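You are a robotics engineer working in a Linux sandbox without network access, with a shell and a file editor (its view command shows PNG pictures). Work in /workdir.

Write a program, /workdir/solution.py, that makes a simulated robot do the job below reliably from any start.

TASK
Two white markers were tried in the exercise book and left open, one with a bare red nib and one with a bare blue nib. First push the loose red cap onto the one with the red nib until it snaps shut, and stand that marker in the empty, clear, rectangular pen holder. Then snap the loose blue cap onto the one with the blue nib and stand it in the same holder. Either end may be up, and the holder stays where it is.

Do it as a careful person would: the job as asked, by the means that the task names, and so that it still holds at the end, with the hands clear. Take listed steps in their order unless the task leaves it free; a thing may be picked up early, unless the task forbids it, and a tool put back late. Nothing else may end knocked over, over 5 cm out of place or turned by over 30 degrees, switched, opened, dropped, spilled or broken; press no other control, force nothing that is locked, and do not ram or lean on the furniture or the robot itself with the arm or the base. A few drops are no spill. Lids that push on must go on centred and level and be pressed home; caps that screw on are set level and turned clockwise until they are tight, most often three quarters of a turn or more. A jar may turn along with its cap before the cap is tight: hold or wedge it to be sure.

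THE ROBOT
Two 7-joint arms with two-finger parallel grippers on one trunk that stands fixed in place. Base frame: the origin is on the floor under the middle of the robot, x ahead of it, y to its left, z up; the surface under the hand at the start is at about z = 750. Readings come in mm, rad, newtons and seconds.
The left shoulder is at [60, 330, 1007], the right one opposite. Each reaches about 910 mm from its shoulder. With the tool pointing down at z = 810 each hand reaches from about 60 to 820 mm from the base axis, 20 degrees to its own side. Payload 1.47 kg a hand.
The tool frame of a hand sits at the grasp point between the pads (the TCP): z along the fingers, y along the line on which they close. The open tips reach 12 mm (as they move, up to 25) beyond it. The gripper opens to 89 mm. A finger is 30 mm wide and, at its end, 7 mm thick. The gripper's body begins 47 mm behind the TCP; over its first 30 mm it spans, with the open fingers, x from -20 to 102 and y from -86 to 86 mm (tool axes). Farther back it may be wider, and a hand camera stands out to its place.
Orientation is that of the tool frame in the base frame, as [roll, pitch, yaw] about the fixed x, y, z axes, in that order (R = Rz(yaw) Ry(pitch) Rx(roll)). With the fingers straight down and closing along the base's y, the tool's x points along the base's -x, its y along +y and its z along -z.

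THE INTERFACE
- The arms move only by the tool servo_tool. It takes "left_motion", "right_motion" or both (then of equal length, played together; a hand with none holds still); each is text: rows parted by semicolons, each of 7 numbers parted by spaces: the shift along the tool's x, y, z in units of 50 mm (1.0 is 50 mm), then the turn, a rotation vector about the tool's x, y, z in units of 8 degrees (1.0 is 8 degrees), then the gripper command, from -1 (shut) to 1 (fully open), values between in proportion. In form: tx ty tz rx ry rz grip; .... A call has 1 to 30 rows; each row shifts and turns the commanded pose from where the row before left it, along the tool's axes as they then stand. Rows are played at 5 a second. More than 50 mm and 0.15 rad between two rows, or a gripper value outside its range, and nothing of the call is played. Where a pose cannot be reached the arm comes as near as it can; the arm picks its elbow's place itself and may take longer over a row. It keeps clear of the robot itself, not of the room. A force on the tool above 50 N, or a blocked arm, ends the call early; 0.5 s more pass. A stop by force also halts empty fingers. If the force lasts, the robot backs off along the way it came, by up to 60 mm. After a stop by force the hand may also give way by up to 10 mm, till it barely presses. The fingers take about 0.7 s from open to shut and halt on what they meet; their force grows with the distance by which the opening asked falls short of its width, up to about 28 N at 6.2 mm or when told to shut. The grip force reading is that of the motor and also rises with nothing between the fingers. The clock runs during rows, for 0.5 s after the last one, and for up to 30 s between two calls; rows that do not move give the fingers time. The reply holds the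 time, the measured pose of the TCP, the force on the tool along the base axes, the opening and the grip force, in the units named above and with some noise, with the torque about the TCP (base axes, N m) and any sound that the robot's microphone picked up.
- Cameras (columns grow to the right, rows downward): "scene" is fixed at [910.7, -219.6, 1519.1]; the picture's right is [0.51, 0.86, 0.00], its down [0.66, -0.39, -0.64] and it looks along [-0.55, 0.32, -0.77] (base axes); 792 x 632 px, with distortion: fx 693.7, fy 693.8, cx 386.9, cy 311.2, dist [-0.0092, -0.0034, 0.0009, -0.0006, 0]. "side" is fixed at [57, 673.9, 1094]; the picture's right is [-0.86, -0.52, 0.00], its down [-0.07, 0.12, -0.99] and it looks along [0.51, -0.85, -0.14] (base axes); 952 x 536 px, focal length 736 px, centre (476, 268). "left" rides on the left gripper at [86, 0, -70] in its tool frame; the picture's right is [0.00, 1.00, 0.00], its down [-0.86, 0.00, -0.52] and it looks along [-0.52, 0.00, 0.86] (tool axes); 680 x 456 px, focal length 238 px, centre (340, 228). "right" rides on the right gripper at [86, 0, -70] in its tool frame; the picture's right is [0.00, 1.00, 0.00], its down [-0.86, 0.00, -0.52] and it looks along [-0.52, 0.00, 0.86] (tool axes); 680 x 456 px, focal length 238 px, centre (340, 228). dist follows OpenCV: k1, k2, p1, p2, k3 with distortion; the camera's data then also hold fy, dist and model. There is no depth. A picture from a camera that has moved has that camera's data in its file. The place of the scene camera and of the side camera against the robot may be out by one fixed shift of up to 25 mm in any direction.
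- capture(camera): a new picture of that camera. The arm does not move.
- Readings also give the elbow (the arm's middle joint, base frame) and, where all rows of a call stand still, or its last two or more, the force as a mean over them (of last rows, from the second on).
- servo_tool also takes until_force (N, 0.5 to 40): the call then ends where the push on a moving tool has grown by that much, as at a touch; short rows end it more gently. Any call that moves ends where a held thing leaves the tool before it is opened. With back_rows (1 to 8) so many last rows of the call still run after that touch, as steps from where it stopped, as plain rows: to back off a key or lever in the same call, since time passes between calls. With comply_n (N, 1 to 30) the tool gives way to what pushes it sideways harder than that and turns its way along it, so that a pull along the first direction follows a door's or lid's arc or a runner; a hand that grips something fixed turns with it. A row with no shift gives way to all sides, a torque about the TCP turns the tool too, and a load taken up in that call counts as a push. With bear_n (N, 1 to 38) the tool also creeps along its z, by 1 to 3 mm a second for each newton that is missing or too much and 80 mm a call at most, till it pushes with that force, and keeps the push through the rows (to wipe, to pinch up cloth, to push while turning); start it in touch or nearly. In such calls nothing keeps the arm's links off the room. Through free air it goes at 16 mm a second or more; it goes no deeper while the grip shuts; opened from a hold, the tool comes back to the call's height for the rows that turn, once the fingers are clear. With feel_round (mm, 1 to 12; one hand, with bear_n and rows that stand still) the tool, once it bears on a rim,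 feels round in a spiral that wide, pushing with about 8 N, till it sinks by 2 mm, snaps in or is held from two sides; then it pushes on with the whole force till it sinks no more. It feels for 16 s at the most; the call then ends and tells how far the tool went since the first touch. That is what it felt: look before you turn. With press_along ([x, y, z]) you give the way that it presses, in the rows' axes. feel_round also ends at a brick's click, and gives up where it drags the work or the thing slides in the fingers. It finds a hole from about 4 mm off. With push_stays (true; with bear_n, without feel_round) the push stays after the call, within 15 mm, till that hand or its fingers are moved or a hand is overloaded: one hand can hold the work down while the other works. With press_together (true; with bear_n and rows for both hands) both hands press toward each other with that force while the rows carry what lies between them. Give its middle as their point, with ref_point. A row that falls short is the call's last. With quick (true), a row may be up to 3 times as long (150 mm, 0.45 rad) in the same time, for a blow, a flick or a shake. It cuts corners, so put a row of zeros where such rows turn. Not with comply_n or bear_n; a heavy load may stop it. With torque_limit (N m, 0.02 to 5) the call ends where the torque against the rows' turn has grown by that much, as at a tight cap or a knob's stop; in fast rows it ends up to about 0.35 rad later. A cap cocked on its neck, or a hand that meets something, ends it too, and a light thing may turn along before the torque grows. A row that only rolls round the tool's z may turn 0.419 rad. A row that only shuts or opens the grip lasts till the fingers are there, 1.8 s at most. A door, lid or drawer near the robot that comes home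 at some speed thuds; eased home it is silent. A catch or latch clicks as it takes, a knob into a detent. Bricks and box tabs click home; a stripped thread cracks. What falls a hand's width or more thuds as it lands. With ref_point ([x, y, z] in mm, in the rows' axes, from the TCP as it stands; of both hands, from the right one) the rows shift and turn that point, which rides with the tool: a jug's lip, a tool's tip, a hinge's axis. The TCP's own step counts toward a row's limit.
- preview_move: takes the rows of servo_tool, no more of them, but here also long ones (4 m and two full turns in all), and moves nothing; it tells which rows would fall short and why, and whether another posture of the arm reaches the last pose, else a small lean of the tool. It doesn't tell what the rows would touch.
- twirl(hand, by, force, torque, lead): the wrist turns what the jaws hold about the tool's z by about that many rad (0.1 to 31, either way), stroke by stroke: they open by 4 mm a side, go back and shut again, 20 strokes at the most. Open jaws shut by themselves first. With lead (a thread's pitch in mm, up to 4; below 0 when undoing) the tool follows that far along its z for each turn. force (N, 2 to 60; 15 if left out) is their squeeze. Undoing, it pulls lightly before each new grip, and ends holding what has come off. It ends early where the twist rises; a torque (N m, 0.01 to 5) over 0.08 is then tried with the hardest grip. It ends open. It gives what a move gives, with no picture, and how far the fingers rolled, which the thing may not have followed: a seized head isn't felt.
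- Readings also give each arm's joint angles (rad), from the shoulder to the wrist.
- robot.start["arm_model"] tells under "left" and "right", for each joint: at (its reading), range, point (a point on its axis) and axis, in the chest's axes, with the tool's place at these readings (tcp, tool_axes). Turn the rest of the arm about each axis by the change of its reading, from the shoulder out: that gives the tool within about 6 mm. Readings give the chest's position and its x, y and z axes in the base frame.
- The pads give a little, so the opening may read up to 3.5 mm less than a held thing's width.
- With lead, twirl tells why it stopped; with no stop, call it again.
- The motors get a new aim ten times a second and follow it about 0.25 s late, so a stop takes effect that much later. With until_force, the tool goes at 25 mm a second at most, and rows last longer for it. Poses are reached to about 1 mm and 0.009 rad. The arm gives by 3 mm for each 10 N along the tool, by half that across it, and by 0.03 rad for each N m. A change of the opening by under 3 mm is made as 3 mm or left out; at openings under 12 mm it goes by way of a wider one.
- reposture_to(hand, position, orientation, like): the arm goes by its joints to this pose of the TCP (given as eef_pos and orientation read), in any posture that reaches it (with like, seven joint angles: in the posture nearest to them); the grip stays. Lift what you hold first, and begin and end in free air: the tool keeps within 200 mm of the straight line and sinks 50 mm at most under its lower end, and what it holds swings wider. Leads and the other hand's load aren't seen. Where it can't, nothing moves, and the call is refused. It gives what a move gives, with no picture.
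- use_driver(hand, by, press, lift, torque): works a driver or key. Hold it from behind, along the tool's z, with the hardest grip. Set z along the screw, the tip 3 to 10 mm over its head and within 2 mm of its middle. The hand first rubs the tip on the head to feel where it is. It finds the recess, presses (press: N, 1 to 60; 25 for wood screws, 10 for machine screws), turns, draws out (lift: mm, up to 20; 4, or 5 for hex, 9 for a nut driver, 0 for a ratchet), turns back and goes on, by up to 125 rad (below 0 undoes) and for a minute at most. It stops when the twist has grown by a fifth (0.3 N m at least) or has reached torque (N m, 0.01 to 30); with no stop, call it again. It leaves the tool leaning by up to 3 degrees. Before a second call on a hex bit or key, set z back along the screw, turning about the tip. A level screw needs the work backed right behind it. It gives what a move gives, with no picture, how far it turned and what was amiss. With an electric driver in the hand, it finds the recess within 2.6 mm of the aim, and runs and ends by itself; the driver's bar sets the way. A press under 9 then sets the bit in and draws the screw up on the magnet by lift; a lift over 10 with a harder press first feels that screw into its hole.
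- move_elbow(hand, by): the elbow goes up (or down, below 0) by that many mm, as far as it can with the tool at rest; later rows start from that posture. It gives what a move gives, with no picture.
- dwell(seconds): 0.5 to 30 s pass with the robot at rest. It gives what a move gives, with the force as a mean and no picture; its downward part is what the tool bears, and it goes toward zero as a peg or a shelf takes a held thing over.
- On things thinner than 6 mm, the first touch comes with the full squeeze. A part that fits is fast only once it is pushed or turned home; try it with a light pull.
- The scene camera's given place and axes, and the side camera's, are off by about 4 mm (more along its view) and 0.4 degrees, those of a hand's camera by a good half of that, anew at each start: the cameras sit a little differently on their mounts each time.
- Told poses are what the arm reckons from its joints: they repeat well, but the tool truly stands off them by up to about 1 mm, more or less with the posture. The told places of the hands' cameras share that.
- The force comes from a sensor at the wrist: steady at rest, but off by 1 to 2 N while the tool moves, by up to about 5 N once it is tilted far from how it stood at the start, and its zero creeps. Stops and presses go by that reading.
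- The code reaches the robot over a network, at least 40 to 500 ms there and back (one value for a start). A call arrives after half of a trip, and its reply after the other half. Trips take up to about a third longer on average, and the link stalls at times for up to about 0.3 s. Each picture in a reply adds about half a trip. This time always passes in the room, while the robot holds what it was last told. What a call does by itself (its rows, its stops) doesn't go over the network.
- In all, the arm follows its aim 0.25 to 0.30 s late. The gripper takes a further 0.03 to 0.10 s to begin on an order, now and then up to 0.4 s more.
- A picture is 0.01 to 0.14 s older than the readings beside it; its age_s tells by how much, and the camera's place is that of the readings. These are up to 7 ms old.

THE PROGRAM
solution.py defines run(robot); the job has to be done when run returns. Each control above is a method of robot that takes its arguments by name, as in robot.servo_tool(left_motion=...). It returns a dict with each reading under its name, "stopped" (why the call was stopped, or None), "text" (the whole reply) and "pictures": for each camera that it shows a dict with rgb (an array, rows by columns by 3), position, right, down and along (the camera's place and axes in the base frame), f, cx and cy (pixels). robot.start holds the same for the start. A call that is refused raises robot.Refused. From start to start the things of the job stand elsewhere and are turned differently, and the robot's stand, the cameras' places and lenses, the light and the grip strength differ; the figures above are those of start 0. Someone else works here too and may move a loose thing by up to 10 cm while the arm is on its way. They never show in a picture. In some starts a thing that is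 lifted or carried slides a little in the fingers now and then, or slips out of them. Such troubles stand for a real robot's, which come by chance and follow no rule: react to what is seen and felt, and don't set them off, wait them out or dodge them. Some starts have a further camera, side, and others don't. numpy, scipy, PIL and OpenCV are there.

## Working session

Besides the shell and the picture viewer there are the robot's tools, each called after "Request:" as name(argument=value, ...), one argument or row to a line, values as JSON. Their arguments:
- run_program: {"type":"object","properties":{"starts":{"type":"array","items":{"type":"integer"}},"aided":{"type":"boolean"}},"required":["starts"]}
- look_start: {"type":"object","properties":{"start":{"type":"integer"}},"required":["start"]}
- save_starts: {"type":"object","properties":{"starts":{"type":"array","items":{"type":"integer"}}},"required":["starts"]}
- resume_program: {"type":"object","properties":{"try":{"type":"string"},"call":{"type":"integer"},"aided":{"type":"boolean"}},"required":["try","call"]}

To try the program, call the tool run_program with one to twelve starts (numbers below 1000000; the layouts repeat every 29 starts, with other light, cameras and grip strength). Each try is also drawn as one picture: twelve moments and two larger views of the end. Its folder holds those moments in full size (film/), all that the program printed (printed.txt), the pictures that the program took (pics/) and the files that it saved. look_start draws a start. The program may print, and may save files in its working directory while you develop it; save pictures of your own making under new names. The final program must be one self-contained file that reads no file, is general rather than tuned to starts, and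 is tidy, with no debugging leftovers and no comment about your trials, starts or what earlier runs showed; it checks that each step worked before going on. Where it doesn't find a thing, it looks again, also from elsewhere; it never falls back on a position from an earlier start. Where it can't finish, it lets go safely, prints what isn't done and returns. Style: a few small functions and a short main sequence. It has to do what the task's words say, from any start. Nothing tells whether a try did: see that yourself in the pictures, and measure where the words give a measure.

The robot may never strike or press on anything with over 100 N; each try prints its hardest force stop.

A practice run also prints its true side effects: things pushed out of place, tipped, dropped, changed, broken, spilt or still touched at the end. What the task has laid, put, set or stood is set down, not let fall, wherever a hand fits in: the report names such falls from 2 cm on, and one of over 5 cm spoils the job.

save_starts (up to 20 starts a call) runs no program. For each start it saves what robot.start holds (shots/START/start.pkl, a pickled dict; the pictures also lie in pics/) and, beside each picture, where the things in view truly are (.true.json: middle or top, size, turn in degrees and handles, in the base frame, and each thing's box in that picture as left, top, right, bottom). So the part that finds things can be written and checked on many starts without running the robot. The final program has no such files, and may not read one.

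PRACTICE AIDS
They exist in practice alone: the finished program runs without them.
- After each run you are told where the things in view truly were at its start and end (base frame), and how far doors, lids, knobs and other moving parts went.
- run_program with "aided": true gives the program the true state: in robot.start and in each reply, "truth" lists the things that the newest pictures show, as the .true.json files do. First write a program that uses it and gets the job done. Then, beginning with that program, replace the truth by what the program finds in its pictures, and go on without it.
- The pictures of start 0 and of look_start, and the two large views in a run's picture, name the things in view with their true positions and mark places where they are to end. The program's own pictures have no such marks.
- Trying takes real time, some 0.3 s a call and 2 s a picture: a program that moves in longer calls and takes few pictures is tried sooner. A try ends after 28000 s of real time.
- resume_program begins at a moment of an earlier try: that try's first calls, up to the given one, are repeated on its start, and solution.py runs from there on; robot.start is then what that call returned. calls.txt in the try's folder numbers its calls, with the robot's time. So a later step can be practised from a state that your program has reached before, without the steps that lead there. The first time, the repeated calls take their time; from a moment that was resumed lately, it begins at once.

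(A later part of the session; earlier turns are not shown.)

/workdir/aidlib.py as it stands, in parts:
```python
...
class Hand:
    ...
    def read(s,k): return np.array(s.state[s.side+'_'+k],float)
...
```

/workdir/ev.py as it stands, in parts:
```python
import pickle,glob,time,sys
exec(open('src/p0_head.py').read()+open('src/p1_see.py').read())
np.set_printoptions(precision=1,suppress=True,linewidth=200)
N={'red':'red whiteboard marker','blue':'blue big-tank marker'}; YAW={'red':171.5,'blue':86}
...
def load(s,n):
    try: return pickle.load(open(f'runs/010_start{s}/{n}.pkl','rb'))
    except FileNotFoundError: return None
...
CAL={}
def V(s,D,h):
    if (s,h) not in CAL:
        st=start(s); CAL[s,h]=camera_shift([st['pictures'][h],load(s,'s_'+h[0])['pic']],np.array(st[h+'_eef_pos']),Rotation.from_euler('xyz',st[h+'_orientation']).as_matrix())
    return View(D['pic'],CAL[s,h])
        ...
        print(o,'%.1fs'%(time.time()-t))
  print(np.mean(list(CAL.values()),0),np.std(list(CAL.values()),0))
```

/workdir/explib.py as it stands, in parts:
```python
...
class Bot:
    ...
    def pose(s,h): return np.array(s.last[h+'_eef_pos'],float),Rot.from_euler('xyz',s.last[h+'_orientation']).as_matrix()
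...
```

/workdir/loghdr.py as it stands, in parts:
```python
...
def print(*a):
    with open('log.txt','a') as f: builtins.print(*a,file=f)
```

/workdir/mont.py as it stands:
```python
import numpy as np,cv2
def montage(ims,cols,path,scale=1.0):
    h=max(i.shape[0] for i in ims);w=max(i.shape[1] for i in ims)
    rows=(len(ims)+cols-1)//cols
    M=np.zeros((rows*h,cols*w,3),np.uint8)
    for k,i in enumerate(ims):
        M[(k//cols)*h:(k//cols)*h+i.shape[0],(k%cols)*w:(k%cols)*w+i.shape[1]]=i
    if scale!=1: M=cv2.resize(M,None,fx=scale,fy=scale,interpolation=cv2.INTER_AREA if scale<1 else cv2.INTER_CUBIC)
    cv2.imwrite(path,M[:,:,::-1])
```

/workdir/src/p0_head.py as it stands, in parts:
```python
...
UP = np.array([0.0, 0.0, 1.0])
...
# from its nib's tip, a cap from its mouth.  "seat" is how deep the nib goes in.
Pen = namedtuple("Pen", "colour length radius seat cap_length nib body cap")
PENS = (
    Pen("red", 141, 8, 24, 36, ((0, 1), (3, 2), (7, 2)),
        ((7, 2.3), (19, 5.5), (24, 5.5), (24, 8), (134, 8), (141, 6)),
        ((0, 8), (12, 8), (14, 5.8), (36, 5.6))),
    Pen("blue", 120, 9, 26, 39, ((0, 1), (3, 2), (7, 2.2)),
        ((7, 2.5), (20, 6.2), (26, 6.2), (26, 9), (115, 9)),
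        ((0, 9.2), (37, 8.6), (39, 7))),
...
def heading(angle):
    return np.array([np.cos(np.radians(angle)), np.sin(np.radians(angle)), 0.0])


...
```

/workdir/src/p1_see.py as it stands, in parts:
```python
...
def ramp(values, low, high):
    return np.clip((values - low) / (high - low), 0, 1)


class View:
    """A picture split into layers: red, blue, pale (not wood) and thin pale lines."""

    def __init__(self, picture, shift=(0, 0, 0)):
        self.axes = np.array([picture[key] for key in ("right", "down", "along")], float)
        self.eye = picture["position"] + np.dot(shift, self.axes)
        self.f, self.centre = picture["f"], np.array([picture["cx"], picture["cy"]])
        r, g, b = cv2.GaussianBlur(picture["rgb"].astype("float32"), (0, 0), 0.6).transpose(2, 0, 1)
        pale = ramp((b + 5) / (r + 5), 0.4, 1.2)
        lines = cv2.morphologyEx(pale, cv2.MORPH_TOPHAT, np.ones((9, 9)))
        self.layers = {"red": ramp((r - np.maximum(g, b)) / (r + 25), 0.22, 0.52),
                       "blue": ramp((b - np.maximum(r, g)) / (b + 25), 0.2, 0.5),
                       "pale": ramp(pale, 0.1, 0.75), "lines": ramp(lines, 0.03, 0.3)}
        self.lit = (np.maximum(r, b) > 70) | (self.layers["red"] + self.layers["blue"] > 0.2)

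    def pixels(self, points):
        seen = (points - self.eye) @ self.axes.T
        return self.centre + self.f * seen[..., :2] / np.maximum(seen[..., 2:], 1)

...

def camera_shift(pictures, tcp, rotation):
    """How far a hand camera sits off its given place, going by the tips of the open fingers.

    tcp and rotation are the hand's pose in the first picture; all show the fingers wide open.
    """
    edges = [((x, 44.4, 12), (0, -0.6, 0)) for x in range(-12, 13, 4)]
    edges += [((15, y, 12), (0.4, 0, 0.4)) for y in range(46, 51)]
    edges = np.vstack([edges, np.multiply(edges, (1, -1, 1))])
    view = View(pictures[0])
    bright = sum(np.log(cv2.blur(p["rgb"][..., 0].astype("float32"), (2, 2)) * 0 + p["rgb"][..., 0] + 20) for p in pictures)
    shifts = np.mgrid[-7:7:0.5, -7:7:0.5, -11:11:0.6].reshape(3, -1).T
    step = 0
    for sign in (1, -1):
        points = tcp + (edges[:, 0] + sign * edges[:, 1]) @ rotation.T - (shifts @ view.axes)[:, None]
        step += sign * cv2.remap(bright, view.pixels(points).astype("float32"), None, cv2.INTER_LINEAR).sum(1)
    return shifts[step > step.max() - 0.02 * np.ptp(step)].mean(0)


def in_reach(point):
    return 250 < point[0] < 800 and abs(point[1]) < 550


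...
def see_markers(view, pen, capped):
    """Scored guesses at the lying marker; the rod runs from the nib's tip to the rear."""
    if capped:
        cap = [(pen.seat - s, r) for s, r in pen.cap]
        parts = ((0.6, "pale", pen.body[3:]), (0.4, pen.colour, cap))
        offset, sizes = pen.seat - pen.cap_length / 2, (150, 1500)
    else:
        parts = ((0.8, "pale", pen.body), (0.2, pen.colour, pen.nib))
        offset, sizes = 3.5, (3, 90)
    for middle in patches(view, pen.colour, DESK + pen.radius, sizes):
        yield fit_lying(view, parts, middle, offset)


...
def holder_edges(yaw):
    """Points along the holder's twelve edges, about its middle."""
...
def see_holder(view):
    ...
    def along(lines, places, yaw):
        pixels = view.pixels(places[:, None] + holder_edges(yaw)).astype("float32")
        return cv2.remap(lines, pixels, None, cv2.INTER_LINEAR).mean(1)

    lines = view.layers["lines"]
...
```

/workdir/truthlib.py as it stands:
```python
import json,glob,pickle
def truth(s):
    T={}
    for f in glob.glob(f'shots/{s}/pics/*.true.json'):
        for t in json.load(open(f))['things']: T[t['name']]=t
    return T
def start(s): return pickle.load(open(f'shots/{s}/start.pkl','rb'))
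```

```bash
cd /workdir; cat > t1.py <<'E'
from ev import *
from mont import *
ims=[]
for s in (13,1,6,7):
  for n in ('blue_hc','blue_lc','blue_uc'):
    D=load(s,n); v=V(s,D,'left'); c=np.array(D['T'][N['blue']+' cap']['centre']); im=cv2.resize(D['pic']['rgb'],None,fx=3,fy=3,interpolation=cv2.INTER_CUBIC)
    for z in (-19.5,19.5):
        for a in range(0,360,15): u=v.pixels(c+heading(a)*9+UP*z)*3+1; cv2.circle(im,u.astype(int),1,(0,255,0),-1)
    r=D['read']; R=Rotation.from_euler('xyz',r['left_orientation']).as_matrix(); w=r['left_opening']/2
    for sg in(1,-1):
        u=v.pixels(r['left_eef_pos']+R@[15,sg*w,12 if w>40 else 24])*3+1; cv2.circle(im,u.astype(int),2,(255,0,0),-1)
    ims.append(im[480:960,660:1380]); print(s,n,CAL[s,'left'],D['pic']['age_s'],R.T@(D['pic']['position']-r['left_eef_pos']),R.T@(c-r['left_eef_pos']))
montage(ims,3,'v/a.png',.7)
E
python t1.py
```

```text
13 blue_hc [ 0.5  2.5 -1.7] 0.02 [ 85.8  -1.  -69.5] [  0.9   0.7 162. ]
13 blue_lc [ 0.5  2.5 -1.7] 0.038 [ 86.   -0.8 -69.4] [-0.5  0.4 58.2]
13 blue_uc [ 0.5  2.5 -1.7] 0.047 [ 86.5  -0.8 -69.2] [ 0.8  1.4 22.1]
1 blue_hc [ 0.   2.  -7.4] 0.094 [ 85.3  -0.6 -69.2] [  0.    0.3 160. ]
1 blue_lc [ 0.   2.  -7.4] 0.117 [ 85.9  -0.9 -69.8] [-0.6 -0.3 58.5]
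1 blue_uc [ 0.   2.  -7.4] 0.103 [ 85.8  -0.9 -69.7] [ 0.4  1.1 22.7]
6 blue_hc [-1.5  1.  -2.3] 0.088 [ 85.4  -1.3 -69.9] [  0.5  -0.4 160.6]
6 blue_lc [-1.5  1.  -2.3] 0.106 [ 85.4  -1.  -70.1] [-0.1  1.  57.9]
6 blue_uc [-1.5  1.  -2.3] 0.083 [ 85.7  -0.7 -69.4] [-0.   0.9 23.9]
7 blue_hc [1.  2.5 3.4] 0.091 [ 84.6   1.2 -70. ] [ -1.4  -0.3 161.2]
7 blue_lc [1.  2.5 3.4] 0.064 [ 84.6   0.5 -69.8] [ 0.3 -0.2 57.2]
7 blue_uc [1.  2.5 3.4] 0.069 [ 85.3   0.7 -69.8] [ 0.5  1.5 22.5]
```

View /workdir/v/a.png

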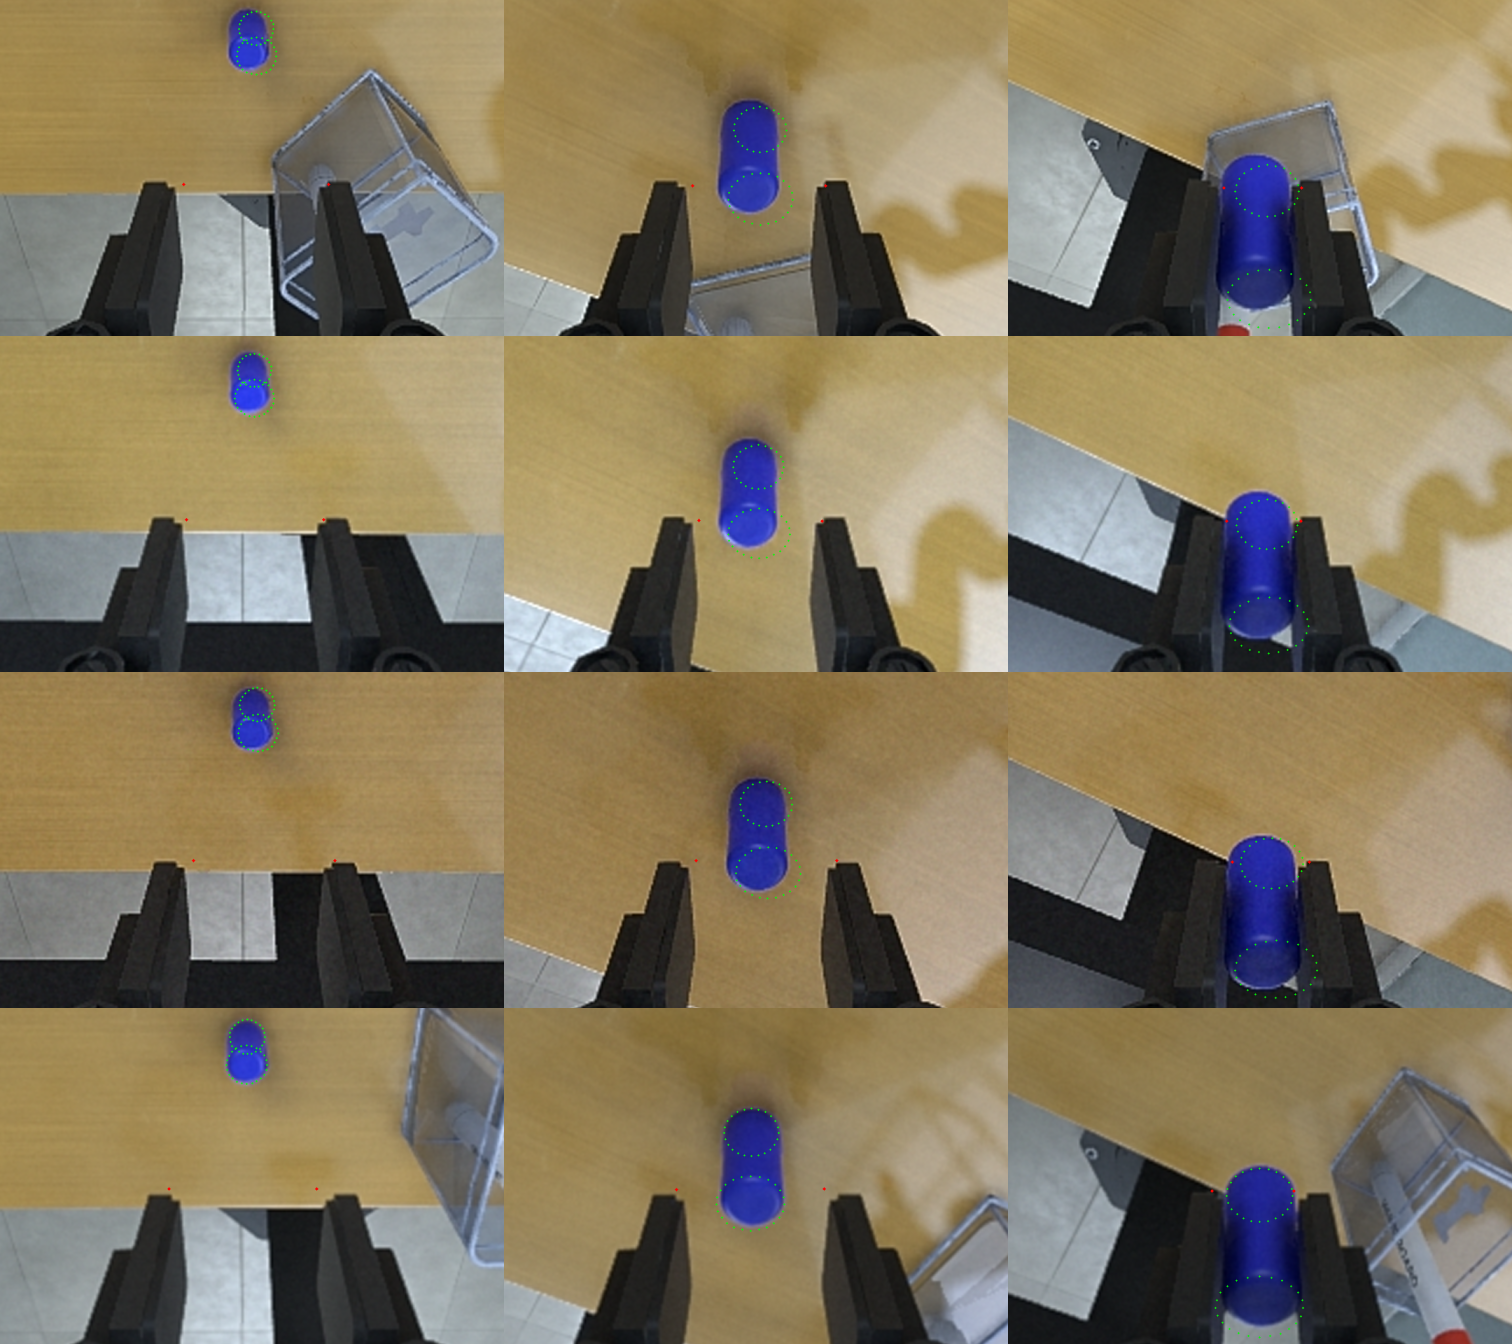

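```bash
cd /workdir; cat > t2.py <<'E'
from ev import *
np.set_printoptions(precision=2)
for s in (13,7):
  st=start(s)
  for h,names in (('left',('start','s_l','red_hc','red_lc','red_uc','red_ml','red_pl','red_hh','red_end')),('right',('start','s_r','red_hm','red_lm','red_um','red_wm','red_mr','blue_lm'))):
    for n in names:
        D=dict(pic=st['pictures'][h],read=st) if n=='start' else load(s,n); r=D['read']; p=D['pic']
        R=Rotation.from_euler('xyz',r[h+'_orientation']).as_matrix(); A=np.array([p[k] for k in ('right','down','along')])@R
        A0=np.array([[0,1,0],[-.8574,0,-.5146],[-.5146,0,.8574]])
        d=R.T@(p['position']-r[h+'_eef_pos'])-[86,0,-70]
        print(s,h,n.ljust(8),d,R@d,Rotation.from_matrix(A.T@A0).as_rotvec(degrees=True))
E
python t2.py
```

```text
13 left start    [-0.26  0.86  0.07] [ 0.26  0.86 -0.07] [-0.1  -0.16  0.02]
13 left s_l      [ 0.03  0.6  -0.47] [-0.08  0.59  0.47] [ 0.01 -0.19  0.09]
13 left red_hc   [ 0.   -0.84 -1.4 ] [-0.    0.84  1.4 ] [ 0.06 -0.03  0.11]
13 left red_lc   [-0.11 -0.78  1.03] [-0.49  0.62 -1.03] [ 0.19 -0.15  0.06]
13 left red_uc   [ 0.41 -0.62 -0.6 ] [0.04 0.74 0.6 ] [ 0.04 -0.09  0.01]
13 left red_ml   [ 0.46 -0.12  0.13] [-0.12  0.46 -0.13] [-0.05 -0.02  0.03]
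13 left red_pl   [0.26 0.1  0.83] [ 0.11  0.26 -0.83] [ 0.01 -0.07  0.06]
13 left red_hh   [-0.3  -0.11  0.4 ] [-0.3   0.11 -0.4 ] [ 0.13 -0.06  0.1 ]
13 left red_end  [ 0.31 -1.1   0.1 ] [ 0.32  1.1  -0.02] [ 0.   -0.16 -0.01]
13 right start    [0.3  0.76 0.1 ] [-0.3   0.76 -0.1 ] [-0.08 -0.17  0.03]
13 right s_r      [0.26 0.66 0.13] [-0.26  0.66 -0.13] [-0.07 -0.09  0.04]
13 right red_hm   [ 0.06  0.74 -0.7 ] [0.05 0.74 0.7 ] [-0.03 -0.08  0.07]
13 right red_lm   [ 0.44 -0.12  0.4 ] [-0.45 -0.06 -0.4 ] [-0.02 -0.1   0.11]
13 right red_um   [ 0.12  0.71 -0.33] [-0.01  0.72  0.33] [-0.15 -0.19  0.11]
13 right red_wm   [-0.65 -0.33  0.06] [-0.33  0.06 -0.65] [ 0.17 -0.05 -0.03]
13 right red_mr   [-0.84 -0.3   0.02] [-0.3   0.02 -0.84] [ 0.01 -0.04  0.  ]
13 right blue_lm  [ 0.05 -1.01  0.8 ] [-1.01  0.12 -0.8 ] [ 0.02 -0.06  0.  ]
7 left start    [ 0.2 -1.   0.3] [-0.2 -1.  -0.3] [ 0.04 -0.13  0.05]
7 left s_l      [ 0.72 -1.07  1.03] [-0.63 -1.13 -1.03] [-0.04 -0.24  0.02]
7 left red_hc   [-0.63  0.67  0.12] [-0.64 -0.66 -0.13] [-0.07 -0.19 -0.06]
7 left red_lc   [-1.82  0.29 -0.53] [-1.43 -1.17  0.53] [-0.02 -0.16  0.06]
7 left red_uc   [-0.94  0.81  0.24] [-0.41 -1.17 -0.24] [-0.04 -0.21  0.01]
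7 left red_ml   [-1.14 -0.15  0.53] [-0.14 -1.14 -0.53] [ 0.02 -0.13  0.03]
7 left red_pl   [-1.38 -0.38  0.3 ] [-0.37 -1.39 -0.3 ] [ 0.05 -0.17 -0.02]
7 left red_hh   [-0.39  0.7   0.2 ] [-0.4 -0.7 -0.2] [-0.05 -0.14 -0.12]
7 left red_end  [-0.54  1.1   0.13] [-0.52 -1.08 -0.3 ] [-0.02 -0.13  0.02]
7 right start    [-0.5  -0.31  0.1 ] [ 0.5  -0.31 -0.1 ] [ 0.07 -0.14  0.09]
7 right s_r      [-0.7  -0.51 -0.  ] [ 0.7  -0.51  0.  ] [ 0.05 -0.14  0.09]
7 right red_hm   [-0.2  -0.37  1.  ] [ 0.14 -0.39 -1.  ] [ 0.04 -0.19 -0.08]
7 right red_lm   [-0.36 -0.86  0.3 ] [ 0.23 -0.91 -0.3 ] [ 0.02 -0.2   0.04]
7 right red_um   [-0.67 -0.35  0.03] [ 0.61 -0.44 -0.03] [-0.05 -0.19  0.05]
7 right red_wm   [-0.32  0.52 -1.1 ] [ 0.52 -1.1  -0.32] [ 0.11 -0.23 -0.03]
7 right red_mr   [-0.75  0.32 -0.69] [ 0.32 -0.69 -0.75] [-0.07 -0.19  0.02]
7 right blue_lm  [-1.1   0.8   0.11] [ 0.72 -1.16 -0.11] [ 0.   -0.26  0.07]
```

```bash
cd /workdir; python - <<'E'
s=open('src/p0_head.py').read()
s=s.replace('''cap_length nib body cap")''','''cap_length nib nose barrel cap")''')
s=s.replace('''((7, 2.3), (19, 5.5), (24, 5.5), (24, 8), (134, 8), (141, 6)),''','''((7, 2.3), (19, 5.5), (22, 5.5)), ((24, 8), (134, 8), (141, 6)),''')
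s=s.replace('''((7, 2.5), (20, 6.2), (26, 6.2), (26, 9), (115, 9)),''','''((7, 2.5), (20, 6.2), (24, 6.2)), ((26, 9), (115, 9), (120, 7)),''')
open('src/p0_head.py','w').write(s)
s=open('src/p1_see.py').read()
a=s.index('    def __init__(self, picture'); b=s.index('    def pixels')
s=s[:a]+'''    def __init__(self, picture, eye, axes):
        self.eye, self.axes = eye, axes
        self.f, self.centre = picture["f"], np.array([picture["cx"], picture["cy"]])
        r, g, b = cv2.GaussianBlur(picture["rgb"].astype("float32"), (0, 0), 0.6).transpose(2, 0, 1)
        red = ramp((r - np.maximum(g, b)) / (r + 25), 0.22, 0.52)
        blue = ramp((b - np.maximum(r, g)) / (b + 25), 0.2, 0.5)
        pale = ramp((b + 5) / (g + 5), 0.5, 1.1)
        lines = cv2.morphologyEx(pale, cv2.MORPH_TOPHAT, np.ones((9, 9)))
        self.layers = {"red": red, "blue": blue, "pale": ramp(pale, 0.15, 0.8), "lines": ramp(lines, 0.03, 0.3)}
        self.lit = (np.maximum(r, b) > 70) | (red + blue > 0.2)

'''+s[b:]
a=s.index('def camera_shift'); b=s.index('def in_reach')
s=s[:a]+'''def camera_place(pictures, told, axes):
    """Where a hand's camera really sits (tool frame), going by the tips of the wide open fingers."""
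    edges = [((x, 44.4, 12), (0, -0.6, 0)) for x in range(-12, 13, 4)]
    edges += [((15, y, 12), (0.4, 0, 0.4)) for y in range(46, 51)]
    points, outward = np.vstack([edges, np.multiply(edges, (1, -1, 1))]).transpose(1, 0, 2)
    bright = sum(np.log(picture["rgb"][..., 0].astype("float32") + 20) for picture in pictures)
    shifts = np.mgrid[-7:7:0.5, -7:7:0.5, -11:11:0.6].reshape(3, -1).T @ axes
    view = View(pictures[0], told, axes)
    step = (sample(bright, view.pixels(points + outward - shifts[:, None]))
            - sample(bright, view.pixels(points - outward - shifts[:, None])))
    return told + shifts[step > step.max() - 0.02 * np.ptp(step)].mean(0)


'''+s[b:]
s=s.replace('''class View:''','''def sample(image, pixels):
    """The image's mean over each row of pixels."""
    return cv2.remap(image, pixels.astype("float32"), None, cv2.INTER_LINEAR).mean(1)


class View:''')
s=s.replace('''pen.body[3:]''','pen.barrel').replace('''((0.8, "pale", pen.body), (0.2, pen.colour, pen.nib))''','''((0.5, "pale", pen.barrel), (0.3, "pale", pen.nose), (0.2, pen.colour, pen.nib))''')
s=s.replace('''        pixels = view.pixels(places[:, None] + holder_edges(yaw)).astype("float32")
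        return cv2.remap(lines, pixels, None, cv2.INTER_LINEAR).mean(1)
''','''        return sample(lines, view.pixels(places[:, None] + holder_edges(yaw)))
''')
open('src/p1_see.py','w').write(s)
s=open('ev.py').read()
a=s.index('def V('); b=s.index('def top')
s=s[:a]+'''def pose(r,h): return np.array(r[h+'_eef_pos']),Rotation.from_euler('xyz',r[h+'_orientation']).as_matrix()
def V(s,D,h,extra=None):
    if (s,h) not in CAL:
        st=start(s); p,R=pose(st,h); pic=st['pictures'][h]; A=np.array([pic[k] for k in ('right','down','along')])@R
        CAL[s,h]=camera_place([pic]+([load(s,'s_'+h[0])['pic']] if extra is None else extra),(pic['position']-p)@R,A),A
    p,R=pose(D['read'],h); e,A=CAL[s,h]
    return View(D['pic'],p+R@e,A@R.T)
'''+s[b:].replace("list(CAL.values())","[v[0] for v in CAL.values()]")
open('ev.py','w').write(s)
E
python ev.py hmc
```

```text
 1 | 0.80    0   -2   0 | 0.84   -2    1  -0 | 0.73    0    2   0 | 0.95    1    2   2 | 0.88    1    2   3 | 0.84    0    1  -1 1.5s
 2 | 0.95   -0   -1  -2 | 0.87   -0   -0   0 | 0.67    2    1   1 | 1.23   -0    0  -2 | 1.07   -0   -0  -0 | 0.58    0    1  -2 1.1s
 3 | 0.63   -2   -2   0 | 0.31   -2    1   1 | 0.71    1    0   0 | 1.12   -0    0  -0 1.5s
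 4 | 1.12   -1   -2   1 | 0.89   -2    2  -0 | 0.85   -0    1   0 | 1.16   -2   -1  -2 | 1.01   -1   -1  -4 | 0.78   -1    0  -2 1.3s
 5 | 0.61    1    0  -0 | 0.56   -1    2  -0 | 0.85   -1    0  -0 | 1.10    0    0  -4 | 0.94    0   -1  -4 | 1.07   -0    0  -0 1.4s
 6 | 1.02   -1   -1   0 | 0.64   -0    1   1 | 0.57    1    1  -0 | 1.14   -1    1  -1 | 1.11    0   -0  -0 | 0.91    0   -1   1 1.4s
 7 | 0.93   -1   -2   0 | 0.78   -1    0  -3 | 0.29    2    6  -2 | 0.88    0    3  -0 | 0.82    0    2   0 | 0.59    1    2   0 1.6s
13 | 0.72    1    0   0 | 0.86   -1    2  -1 | 0.28    4    3   0 | 0.86    1    1   2 | 0.81    2    2  -2 | 0.59    1    1   0 1.2s
16 | 0.98   -0   -1  -2 | 0.59   -2    1   2 | 0.48    1    2  -1 | 0.91    1    1  -2 | 0.99    1    2  -0 | 1.08   -1    1   1 1.4s
17 | 0.24  321 -382 -20 | 0.16  369  190  -9 | 0.13  151   56  20 | 0.52   -1    1  11 | 0.42   -2    1  10 | 0.24   20   -6 -53 0.8s
18 | 0.36    2   -4   1 | 0.34   -3    0   0 | 0.99    1   -1   0 | 1.12    0   -2  -2 | 1.01    0   -1  -2 | 0.80    1   -1   0 1.5s
19 | 0.26  -50  -70  68 | 0.75   -3    0  -1 | 0.30   13   38 -35 1.3s
 1 red  | 0.56 (0.21 n 3) -1.2  0.3  1.2 | 0.58 (0.00 n 1) -0.9 -0.3  0.5 | 0.58 (0.11 n 3) -0.9  0.3  0.8 0.2s
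 1 blue | 0.49 (0.18 n 6)  0.1  0.6  1.2 | 0.45 (0.00 n 1) -0.8  0.6  1.0 | 0.41 (0.00 n 1) -0.7  0.8  1.0 0.1s
 2 red  | 0.61 (0.00 n 1) -1.0  0.3  0.8 | 0.62 (0.07 n 3) -0.3 -0.5  1.0 | 0.63 (0.11 n 3) -0.4  0.1  1.0 0.2s
 2 blue | 0.56 (0.19 n 6)  0.0  0.6  1.5 | 0.51 (0.21 n 3) -0.2  0.8  1.0 | 0.50 (0.00 n 1)  0.5  0.8  1.2 0.1s
 3 red  | 0.51 (0.00 n 1) -1.1  0.4  1.5 | 0.56 (0.00 n 1) -0.5  0.0  1.2 | 0.55 (0.11 n 3) -1.1  0.6  1.2 0.2s
 3 blue | 0.48 (0.34 n 4) -0.8  0.4  1.2 | 0.48 (0.22 n 3) -0.6  0.6  1.5 | 0.44 (0.00 n 1) -0.5  1.0  1.5 0.1s
 4 red  | 0.65 (0.17 n 3) -2.5  0.5  1.0 | 0.67 (0.09 n 4) -0.9  0.0  1.0 | 0.65 (0.13 n 4) -0.7  0.6  0.8 0.3s
 4 blue | 0.58 (0.19 n 4) -1.6  0.2  1.2 | 0.55 (0.06 n 2) -0.4  1.1  1.2 | 0.51 (0.00 n 1) -0.3  0.7  1.0 0.1s
 5 red  | 0.49 (0.00 n 1) -2.9  1.1  0.2 | 0.53 (0.00 n 1) -1.1  1.5  0.5 | 0.52 (0.12 n 3) -0.1  0.6  0.5 0.2s
 5 blue | 0.46 (0.18 n 2) -1.4  2.0  0.5 | 0.45 (0.00 n 1) -0.3  1.2  1.0 | 0.37 (0.00 n 1) -0.0  1.1  0.5 0.1s
 6 red  | 0.47 (0.00 n 1) -0.8  0.1  1.2 | 0.48 (0.00 n 1) -2.1  0.6  1.5 | 0.45 (0.00 n 1) -1.2  0.3  1.0 0.1s
 6 blue | 0.38 (0.18 n 2) -0.7 -0.1  0.5 | 0.40 (0.00 n 1) -1.3  0.9  0.5 | 0.35 (0.00 n 1) -0.6  0.8  1.0 0.1s
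 7 red  | 0.49 (0.00 n 1) -1.9  0.3  1.5 | 0.53 (0.00 n 1) -1.2 -0.5  1.2 | 0.56 (0.12 n 3) -0.7 -0.4  1.0 0.2s
 7 blue | 0.42 (0.35 n 3) -2.0 -0.4  1.0 | 0.44 (0.17 n 2) -0.7  0.3  1.2 | 0.49 (0.00 n 1) -0.6  0.2  1.5 0.1s
13 red  | 0.59 (0.00 n 1) -0.6  1.2  1.0 | 0.65 (0.07 n 3)  0.1  0.8  0.8 | 0.64 (0.14 n 3)  0.1  1.2  1.0 0.2s
13 blue | 0.51 (0.39 n 3)  0.2  1.9  1.0 | 0.52 (0.00 n 1)  0.1  0.6  1.0 | 0.48 (0.00 n 1)  0.2  0.6  1.0 0.1s
16 red  | 0.50 (0.00 n 1) -0.8 -0.5  1.0 | 0.51 (0.00 n 1) -0.7 -0.8  0.5 | 0.53 (0.10 n 3) -0.1 -0.8  0.5 0.2s
16 blue | 0.45 (0.18 n 7) -0.1  0.1  1.0 | 0.42 (0.20 n 3) -0.7  0.2  0.5 | 0.43 (0.21 n 2)  0.1  1.1  0.8 0.1s
17 red  | 0.57 (0.00 n 1) -1.7 -0.2  0.5 | 0.57 (0.00 n 1) -1.0 -0.2  0.8 | 0.59 (0.12 n 3) -0.3 -0.3  0.8 0.2s
17 blue | 0.46 (0.32 n 9) -0.6  0.1  1.0 | 0.47 (0.19 n 3)  0.3  1.0  1.5 | 0.46 (0.00 n 1) -0.3  1.4  1.0 0.1s
18 red  | 0.51 (0.00 n 1) -1.6 -0.2  0.8 | 0.53 (0.00 n 1) -1.1 -0.4  0.5 | 0.51 (0.14 n 3) -0.6 -0.1  0.5 0.2s
18 blue | 0.47 (0.36 n 4) -0.9  0.1  1.0 | 0.47 (0.21 n 2) -0.5 -0.8  0.5 | 0.40 (0.00 n 1) -0.5 -0.1  0.5 0.1s
19 red  | 0.56 (0.00 n 1) -2.7 -0.7  1.0 | 0.60 (0.15 n 3) -1.7  0.4  1.0 | 0.59 (0.16 n 3) -1.0  0.5  1.0 0.2s
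19 blue | 0.52 (0.37 n 3) -1.2 -0.1  1.5 0.2s
 1 red  | 0.82 (0.52 n 2) -1.7 -0.2 1 | 0.85 (0.60 n 2)  1.2  0.7 1 | 0.81 (0.69 n 2)  0.1  2.6 1 0.0s
 1 blue | 0.89 (0.46 n 2) -0.4  1.4 1 | 0.90 (0.61 n 2)  0.8  1.2 1 | 0.90 (0.79 n 2)  0.9  2.3 1 0.0s
 2 red  | 0.85 (0.65 n 2) -1.5 -1.0 1 | 0.86 (0.61 n 2)  0.5  0.1 1 | 0.88 (0.73 n 2)  1.1  0.8 1 0.0s
 2 blue | 0.90 (0.58 n 2) -0.4  0.0 1 | 0.89 (0.60 n 2)  0.7  0.8 1 | 0.88 (0.65 n 2) -0.1  1.2 1 0.0s
 3 red  | 0.68 (0.56 n 2) -2.4  0.1 1 | 0.75 (0.52 n 2)  1.2  0.0 1 | 0.71 (0.68 n 2) -0.7  8.5 0 0.0s
 3 blue | 0.89 (0.50 n 2) -0.5  0.8 1 | 0.53 (0.35 n 2) -0.8  0.9 1 | 0.87 (0.63 n 2) -2.6 -0.3 1 0.0s
 4 red  | 0.86 (0.65 n 2) -1.3  0.2 1 | 0.86 (0.62 n 2) -0.3  0.0 1 | 0.87 (0.74 n 2)  0.9  0.5 1 0.0s
 4 blue | 0.91 (0.57 n 2) -0.1  2.2 1 | 0.90 (0.60 n 2) -1.0  1.6 1 | 0.92 (0.73 n 2) -1.3  2.2 1 0.0s
 5 red  | 0.86 (0.64 n 2) -1.1  0.7 1 | 0.87 (0.62 n 2)  0.8  0.5 1 | 0.82 (0.70 n 2)  0.2  0.9 1 0.0s
 5 blue | 0.92 (0.57 n 2)  0.0  2.8 1 | 0.91 (0.62 n 2)  0.8  0.8 1 | 0.92 (0.80 n 2)  1.1  1.4 1 0.0s
 6 red  | 0.83 (0.53 n 2) -0.2  0.1 1 | 0.86 (0.61 n 2)  0.8  0.1 1 | 0.88 (0.71 n 2)  0.8  0.2 1 0.0s
 6 blue | 0.90 (0.49 n 2)  0.6  1.4 1 | 0.90 (0.60 n 2)  0.1  0.3 1 | 0.90 (0.78 n 2)  1.3  1.9 1 0.0s
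 7 red  | 0.81 (0.67 n 2) -2.2 -0.8 1 | 0.84 (0.59 n 2)  0.5  2.3 1 | 0.87 (0.71 n 2)  2.2  2.2 1 0.0s
 7 blue | 0.88 (0.49 n 2) -0.8  0.5 1 | 0.89 (0.60 n 2)  1.3  3.0 1 | 0.90 (0.78 n 2)  1.1  2.1 1 0.0s
13 red  | 0.83 (0.69 n 2) -4.3  1.2 1 | 0.85 (0.60 n 2)  0.6  1.1 1 | 0.89 (0.75 n 2)  1.5  1.3 1 0.0s
13 blue | 0.88 (0.49 n 2) -2.8  2.3 1 | 0.90 (0.59 n 2)  1.2  1.3 1 | 0.92 (0.78 n 2)  1.2  2.3 1 0.0s
16 red  | 0.81 (0.59 n 2) -1.7 -0.6 1 | 0.82 (0.57 n 2)  0.6  0.5 1 | 0.84 (0.70 n 2)  1.0  0.1 1 0.0s
16 blue | 0.89 (0.45 n 2) -0.7  1.1 1 | 0.90 (0.60 n 2)  0.8  0.8 1 | 0.91 (0.79 n 2)  1.1  1.6 1 0.0s
17 red  | 0.81 (0.51 n 2) -1.3 -0.1 1 | 0.82 (0.59 n 2)  1.8  1.6 1 | 0.85 (0.73 n 2)  2.2  2.0 1 0.0s
17 blue | 0.89 (0.49 n 2) -0.1  0.9 1 | 0.88 (0.60 n 2)  1.0  1.7 1 | 0.90 (0.78 n 2)  1.4  2.2 1 0.0s
18 red  | 0.82 (0.68 n 2) -2.6  0.2 1 | 0.83 (0.59 n 2)  0.8 -0.1 1 | 0.84 (0.63 n 2)  0.2  0.6 1 0.0s
18 blue | 0.90 (0.51 n 2) -0.9  1.2 1 | 0.90 (0.62 n 2)  0.5  1.1 1 | 0.89 (0.80 n 2)  1.6  2.0 1 0.0s
19 red  | 0.83 (0.69 n 2) -2.6 -1.2 1 | 0.85 (0.60 n 2)  1.7  0.7 1 | 0.85 (0.70 n 2)  1.7  0.6 1 0.0s
19 blue | 0.89 (0.51 n 2) -1.4  0.3 1 0.0s
[ 85.3   0.  -70. ] [1.6 1.7 2.8]
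```

```bash
cd /workdir; ls runs/011_start8 runs/011_start22; sed -n '/^def run/,$p' runs/011_start8/solution.py | head -50; cat > t3.py <<'E'
from ev import *
from mont import *
ims=[]
for f in sorted(glob.glob('runs/011_start*/*.pkl')):
    D=pickle.load(open(f,'rb')); p=D['pic']; v=View(p,p['position'],np.array([p[k] for k in ('right','down','along')]))
    for pen in PENS:
        T=D['T'].get(N[pen.colour]+' cap')
        if not T or T['tilt']<45: continue
        u=v.pixels(np.array(T['centre'])).astype(int); d=np.linalg.norm(v.eye-T['centre'])
        if min(u)<45 or u[0]>635 or u[1]>300 or d>260: continue
        im=cv2.resize(p['rgb'][u[1]-45:u[1]+45,u[0]-45:u[0]+45],None,fx=3,fy=3,interpolation=cv2.INTER_CUBIC)
        cv2.putText(im,f[14:-4]+' %.0f'%d,(3,14),0,.5,(0,0,0)); ims.append(im)
print(len(ims)); montage(ims[:30],6,'v/a.png')
E
python t3.py
```

```text
runs/011_start22:
blue_big-tank_marker.pkl
blue_big-tank_marker_cap.pkl
calls.txt
film
film.png
log.txt
pics
printed.txt
red_whiteboard_marker.pkl
red_whiteboard_marker_cap.pkl
solution.py

runs/011_start8:
blue_big-tank_marker.pkl
blue_big-tank_marker_cap.pkl
calls.txt
film
film.png
log.txt
pics
printed.txt
red_whiteboard_marker.pkl
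red_whiteboard_marker_cap.pkl
solution.py
def run(robot):
    st=dict(robot.start); st['T']={t['name']:t for t in st['truth']}; T=st['T']
    L,R=Hand(robot,st,'left'),Hand(robot,st,'right')
    R.move([560,-170,1000],posture(180)); L.move([560,170,1000],posture(-175)); R.look(); L.look()
    rng=np.random.default_rng(int(abs(robot.start['left_eef_pos'][1])*10))
    h=[35,150,250][int(rng.integers(3))]
    h={(483,-70):35,(433,-70):150,(483,-170):250,(483,-120):150,(533,-120):35,(433,-120):150}[tuple(int(v) for v in T[N['blue']]['centre'][:2])]
    def drop(H,name,d):
        p=H.pos; H.move(p+UP*h); H.look(); p0=np.array(T[name]['centre'])
        v=H.rot.T@d*20/50
        rows=[[*v,0,0,0,-1]]*2+[[*v,0,0,0,0]]*2+[[0]*6+[0]]*8
        robot.servo_tool(**{H.side+'_motion':';'.join(' '.join(map(str,r)) for r in rows)}); H.grip=0
        st.update(robot.dwell(seconds=4)); T.pop(name)
        H.move([p[0],p[1]+d[1]*60,1000],posture(0)); H.look(name.replace(' ','_')); H.look(cam='scene')
        t=T.get(name); print(h,name,'from',p0+d*50,'->',None if t is None else (np.array(t['centre'])-p0-d*50)[:2],t and t['centre'][2],t and t['tilt'])
    for c in N:
        q=np.array(T[N[c]+' cap']['centre']); L.move([q[0],q[1],930],posture(60)); L.jaws(32); L.move([q[0],q[1],792]); L.jaws(0); drop(L,N[c]+' cap',heading(90))
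    L.move([450,300,1000])
    for c in N:
        m=np.array(T[N[c]]['centre']); R.move([m[0],m[1],900],posture(YAW[c])); R.jaws(32); R.move([m[0],m[1],777]); R.jaws(0); drop(R,N[c],heading(-90))
0Traceback (most recent call last):
  File "/workdir/t3.py", line 13, in <module>
    print(len(ims)); montage(ims[:30],6,'v/a.png')
                     ~~~~~~~^^^^^^^^^^^^^^^^^^^^^^
  File "/workdir/mont.py", line 3, in montage
    h=max(i.shape[0] for i in ims);w=max(i.shape[1] for i in ims)
ValueError: max() iterable argument is empty
```

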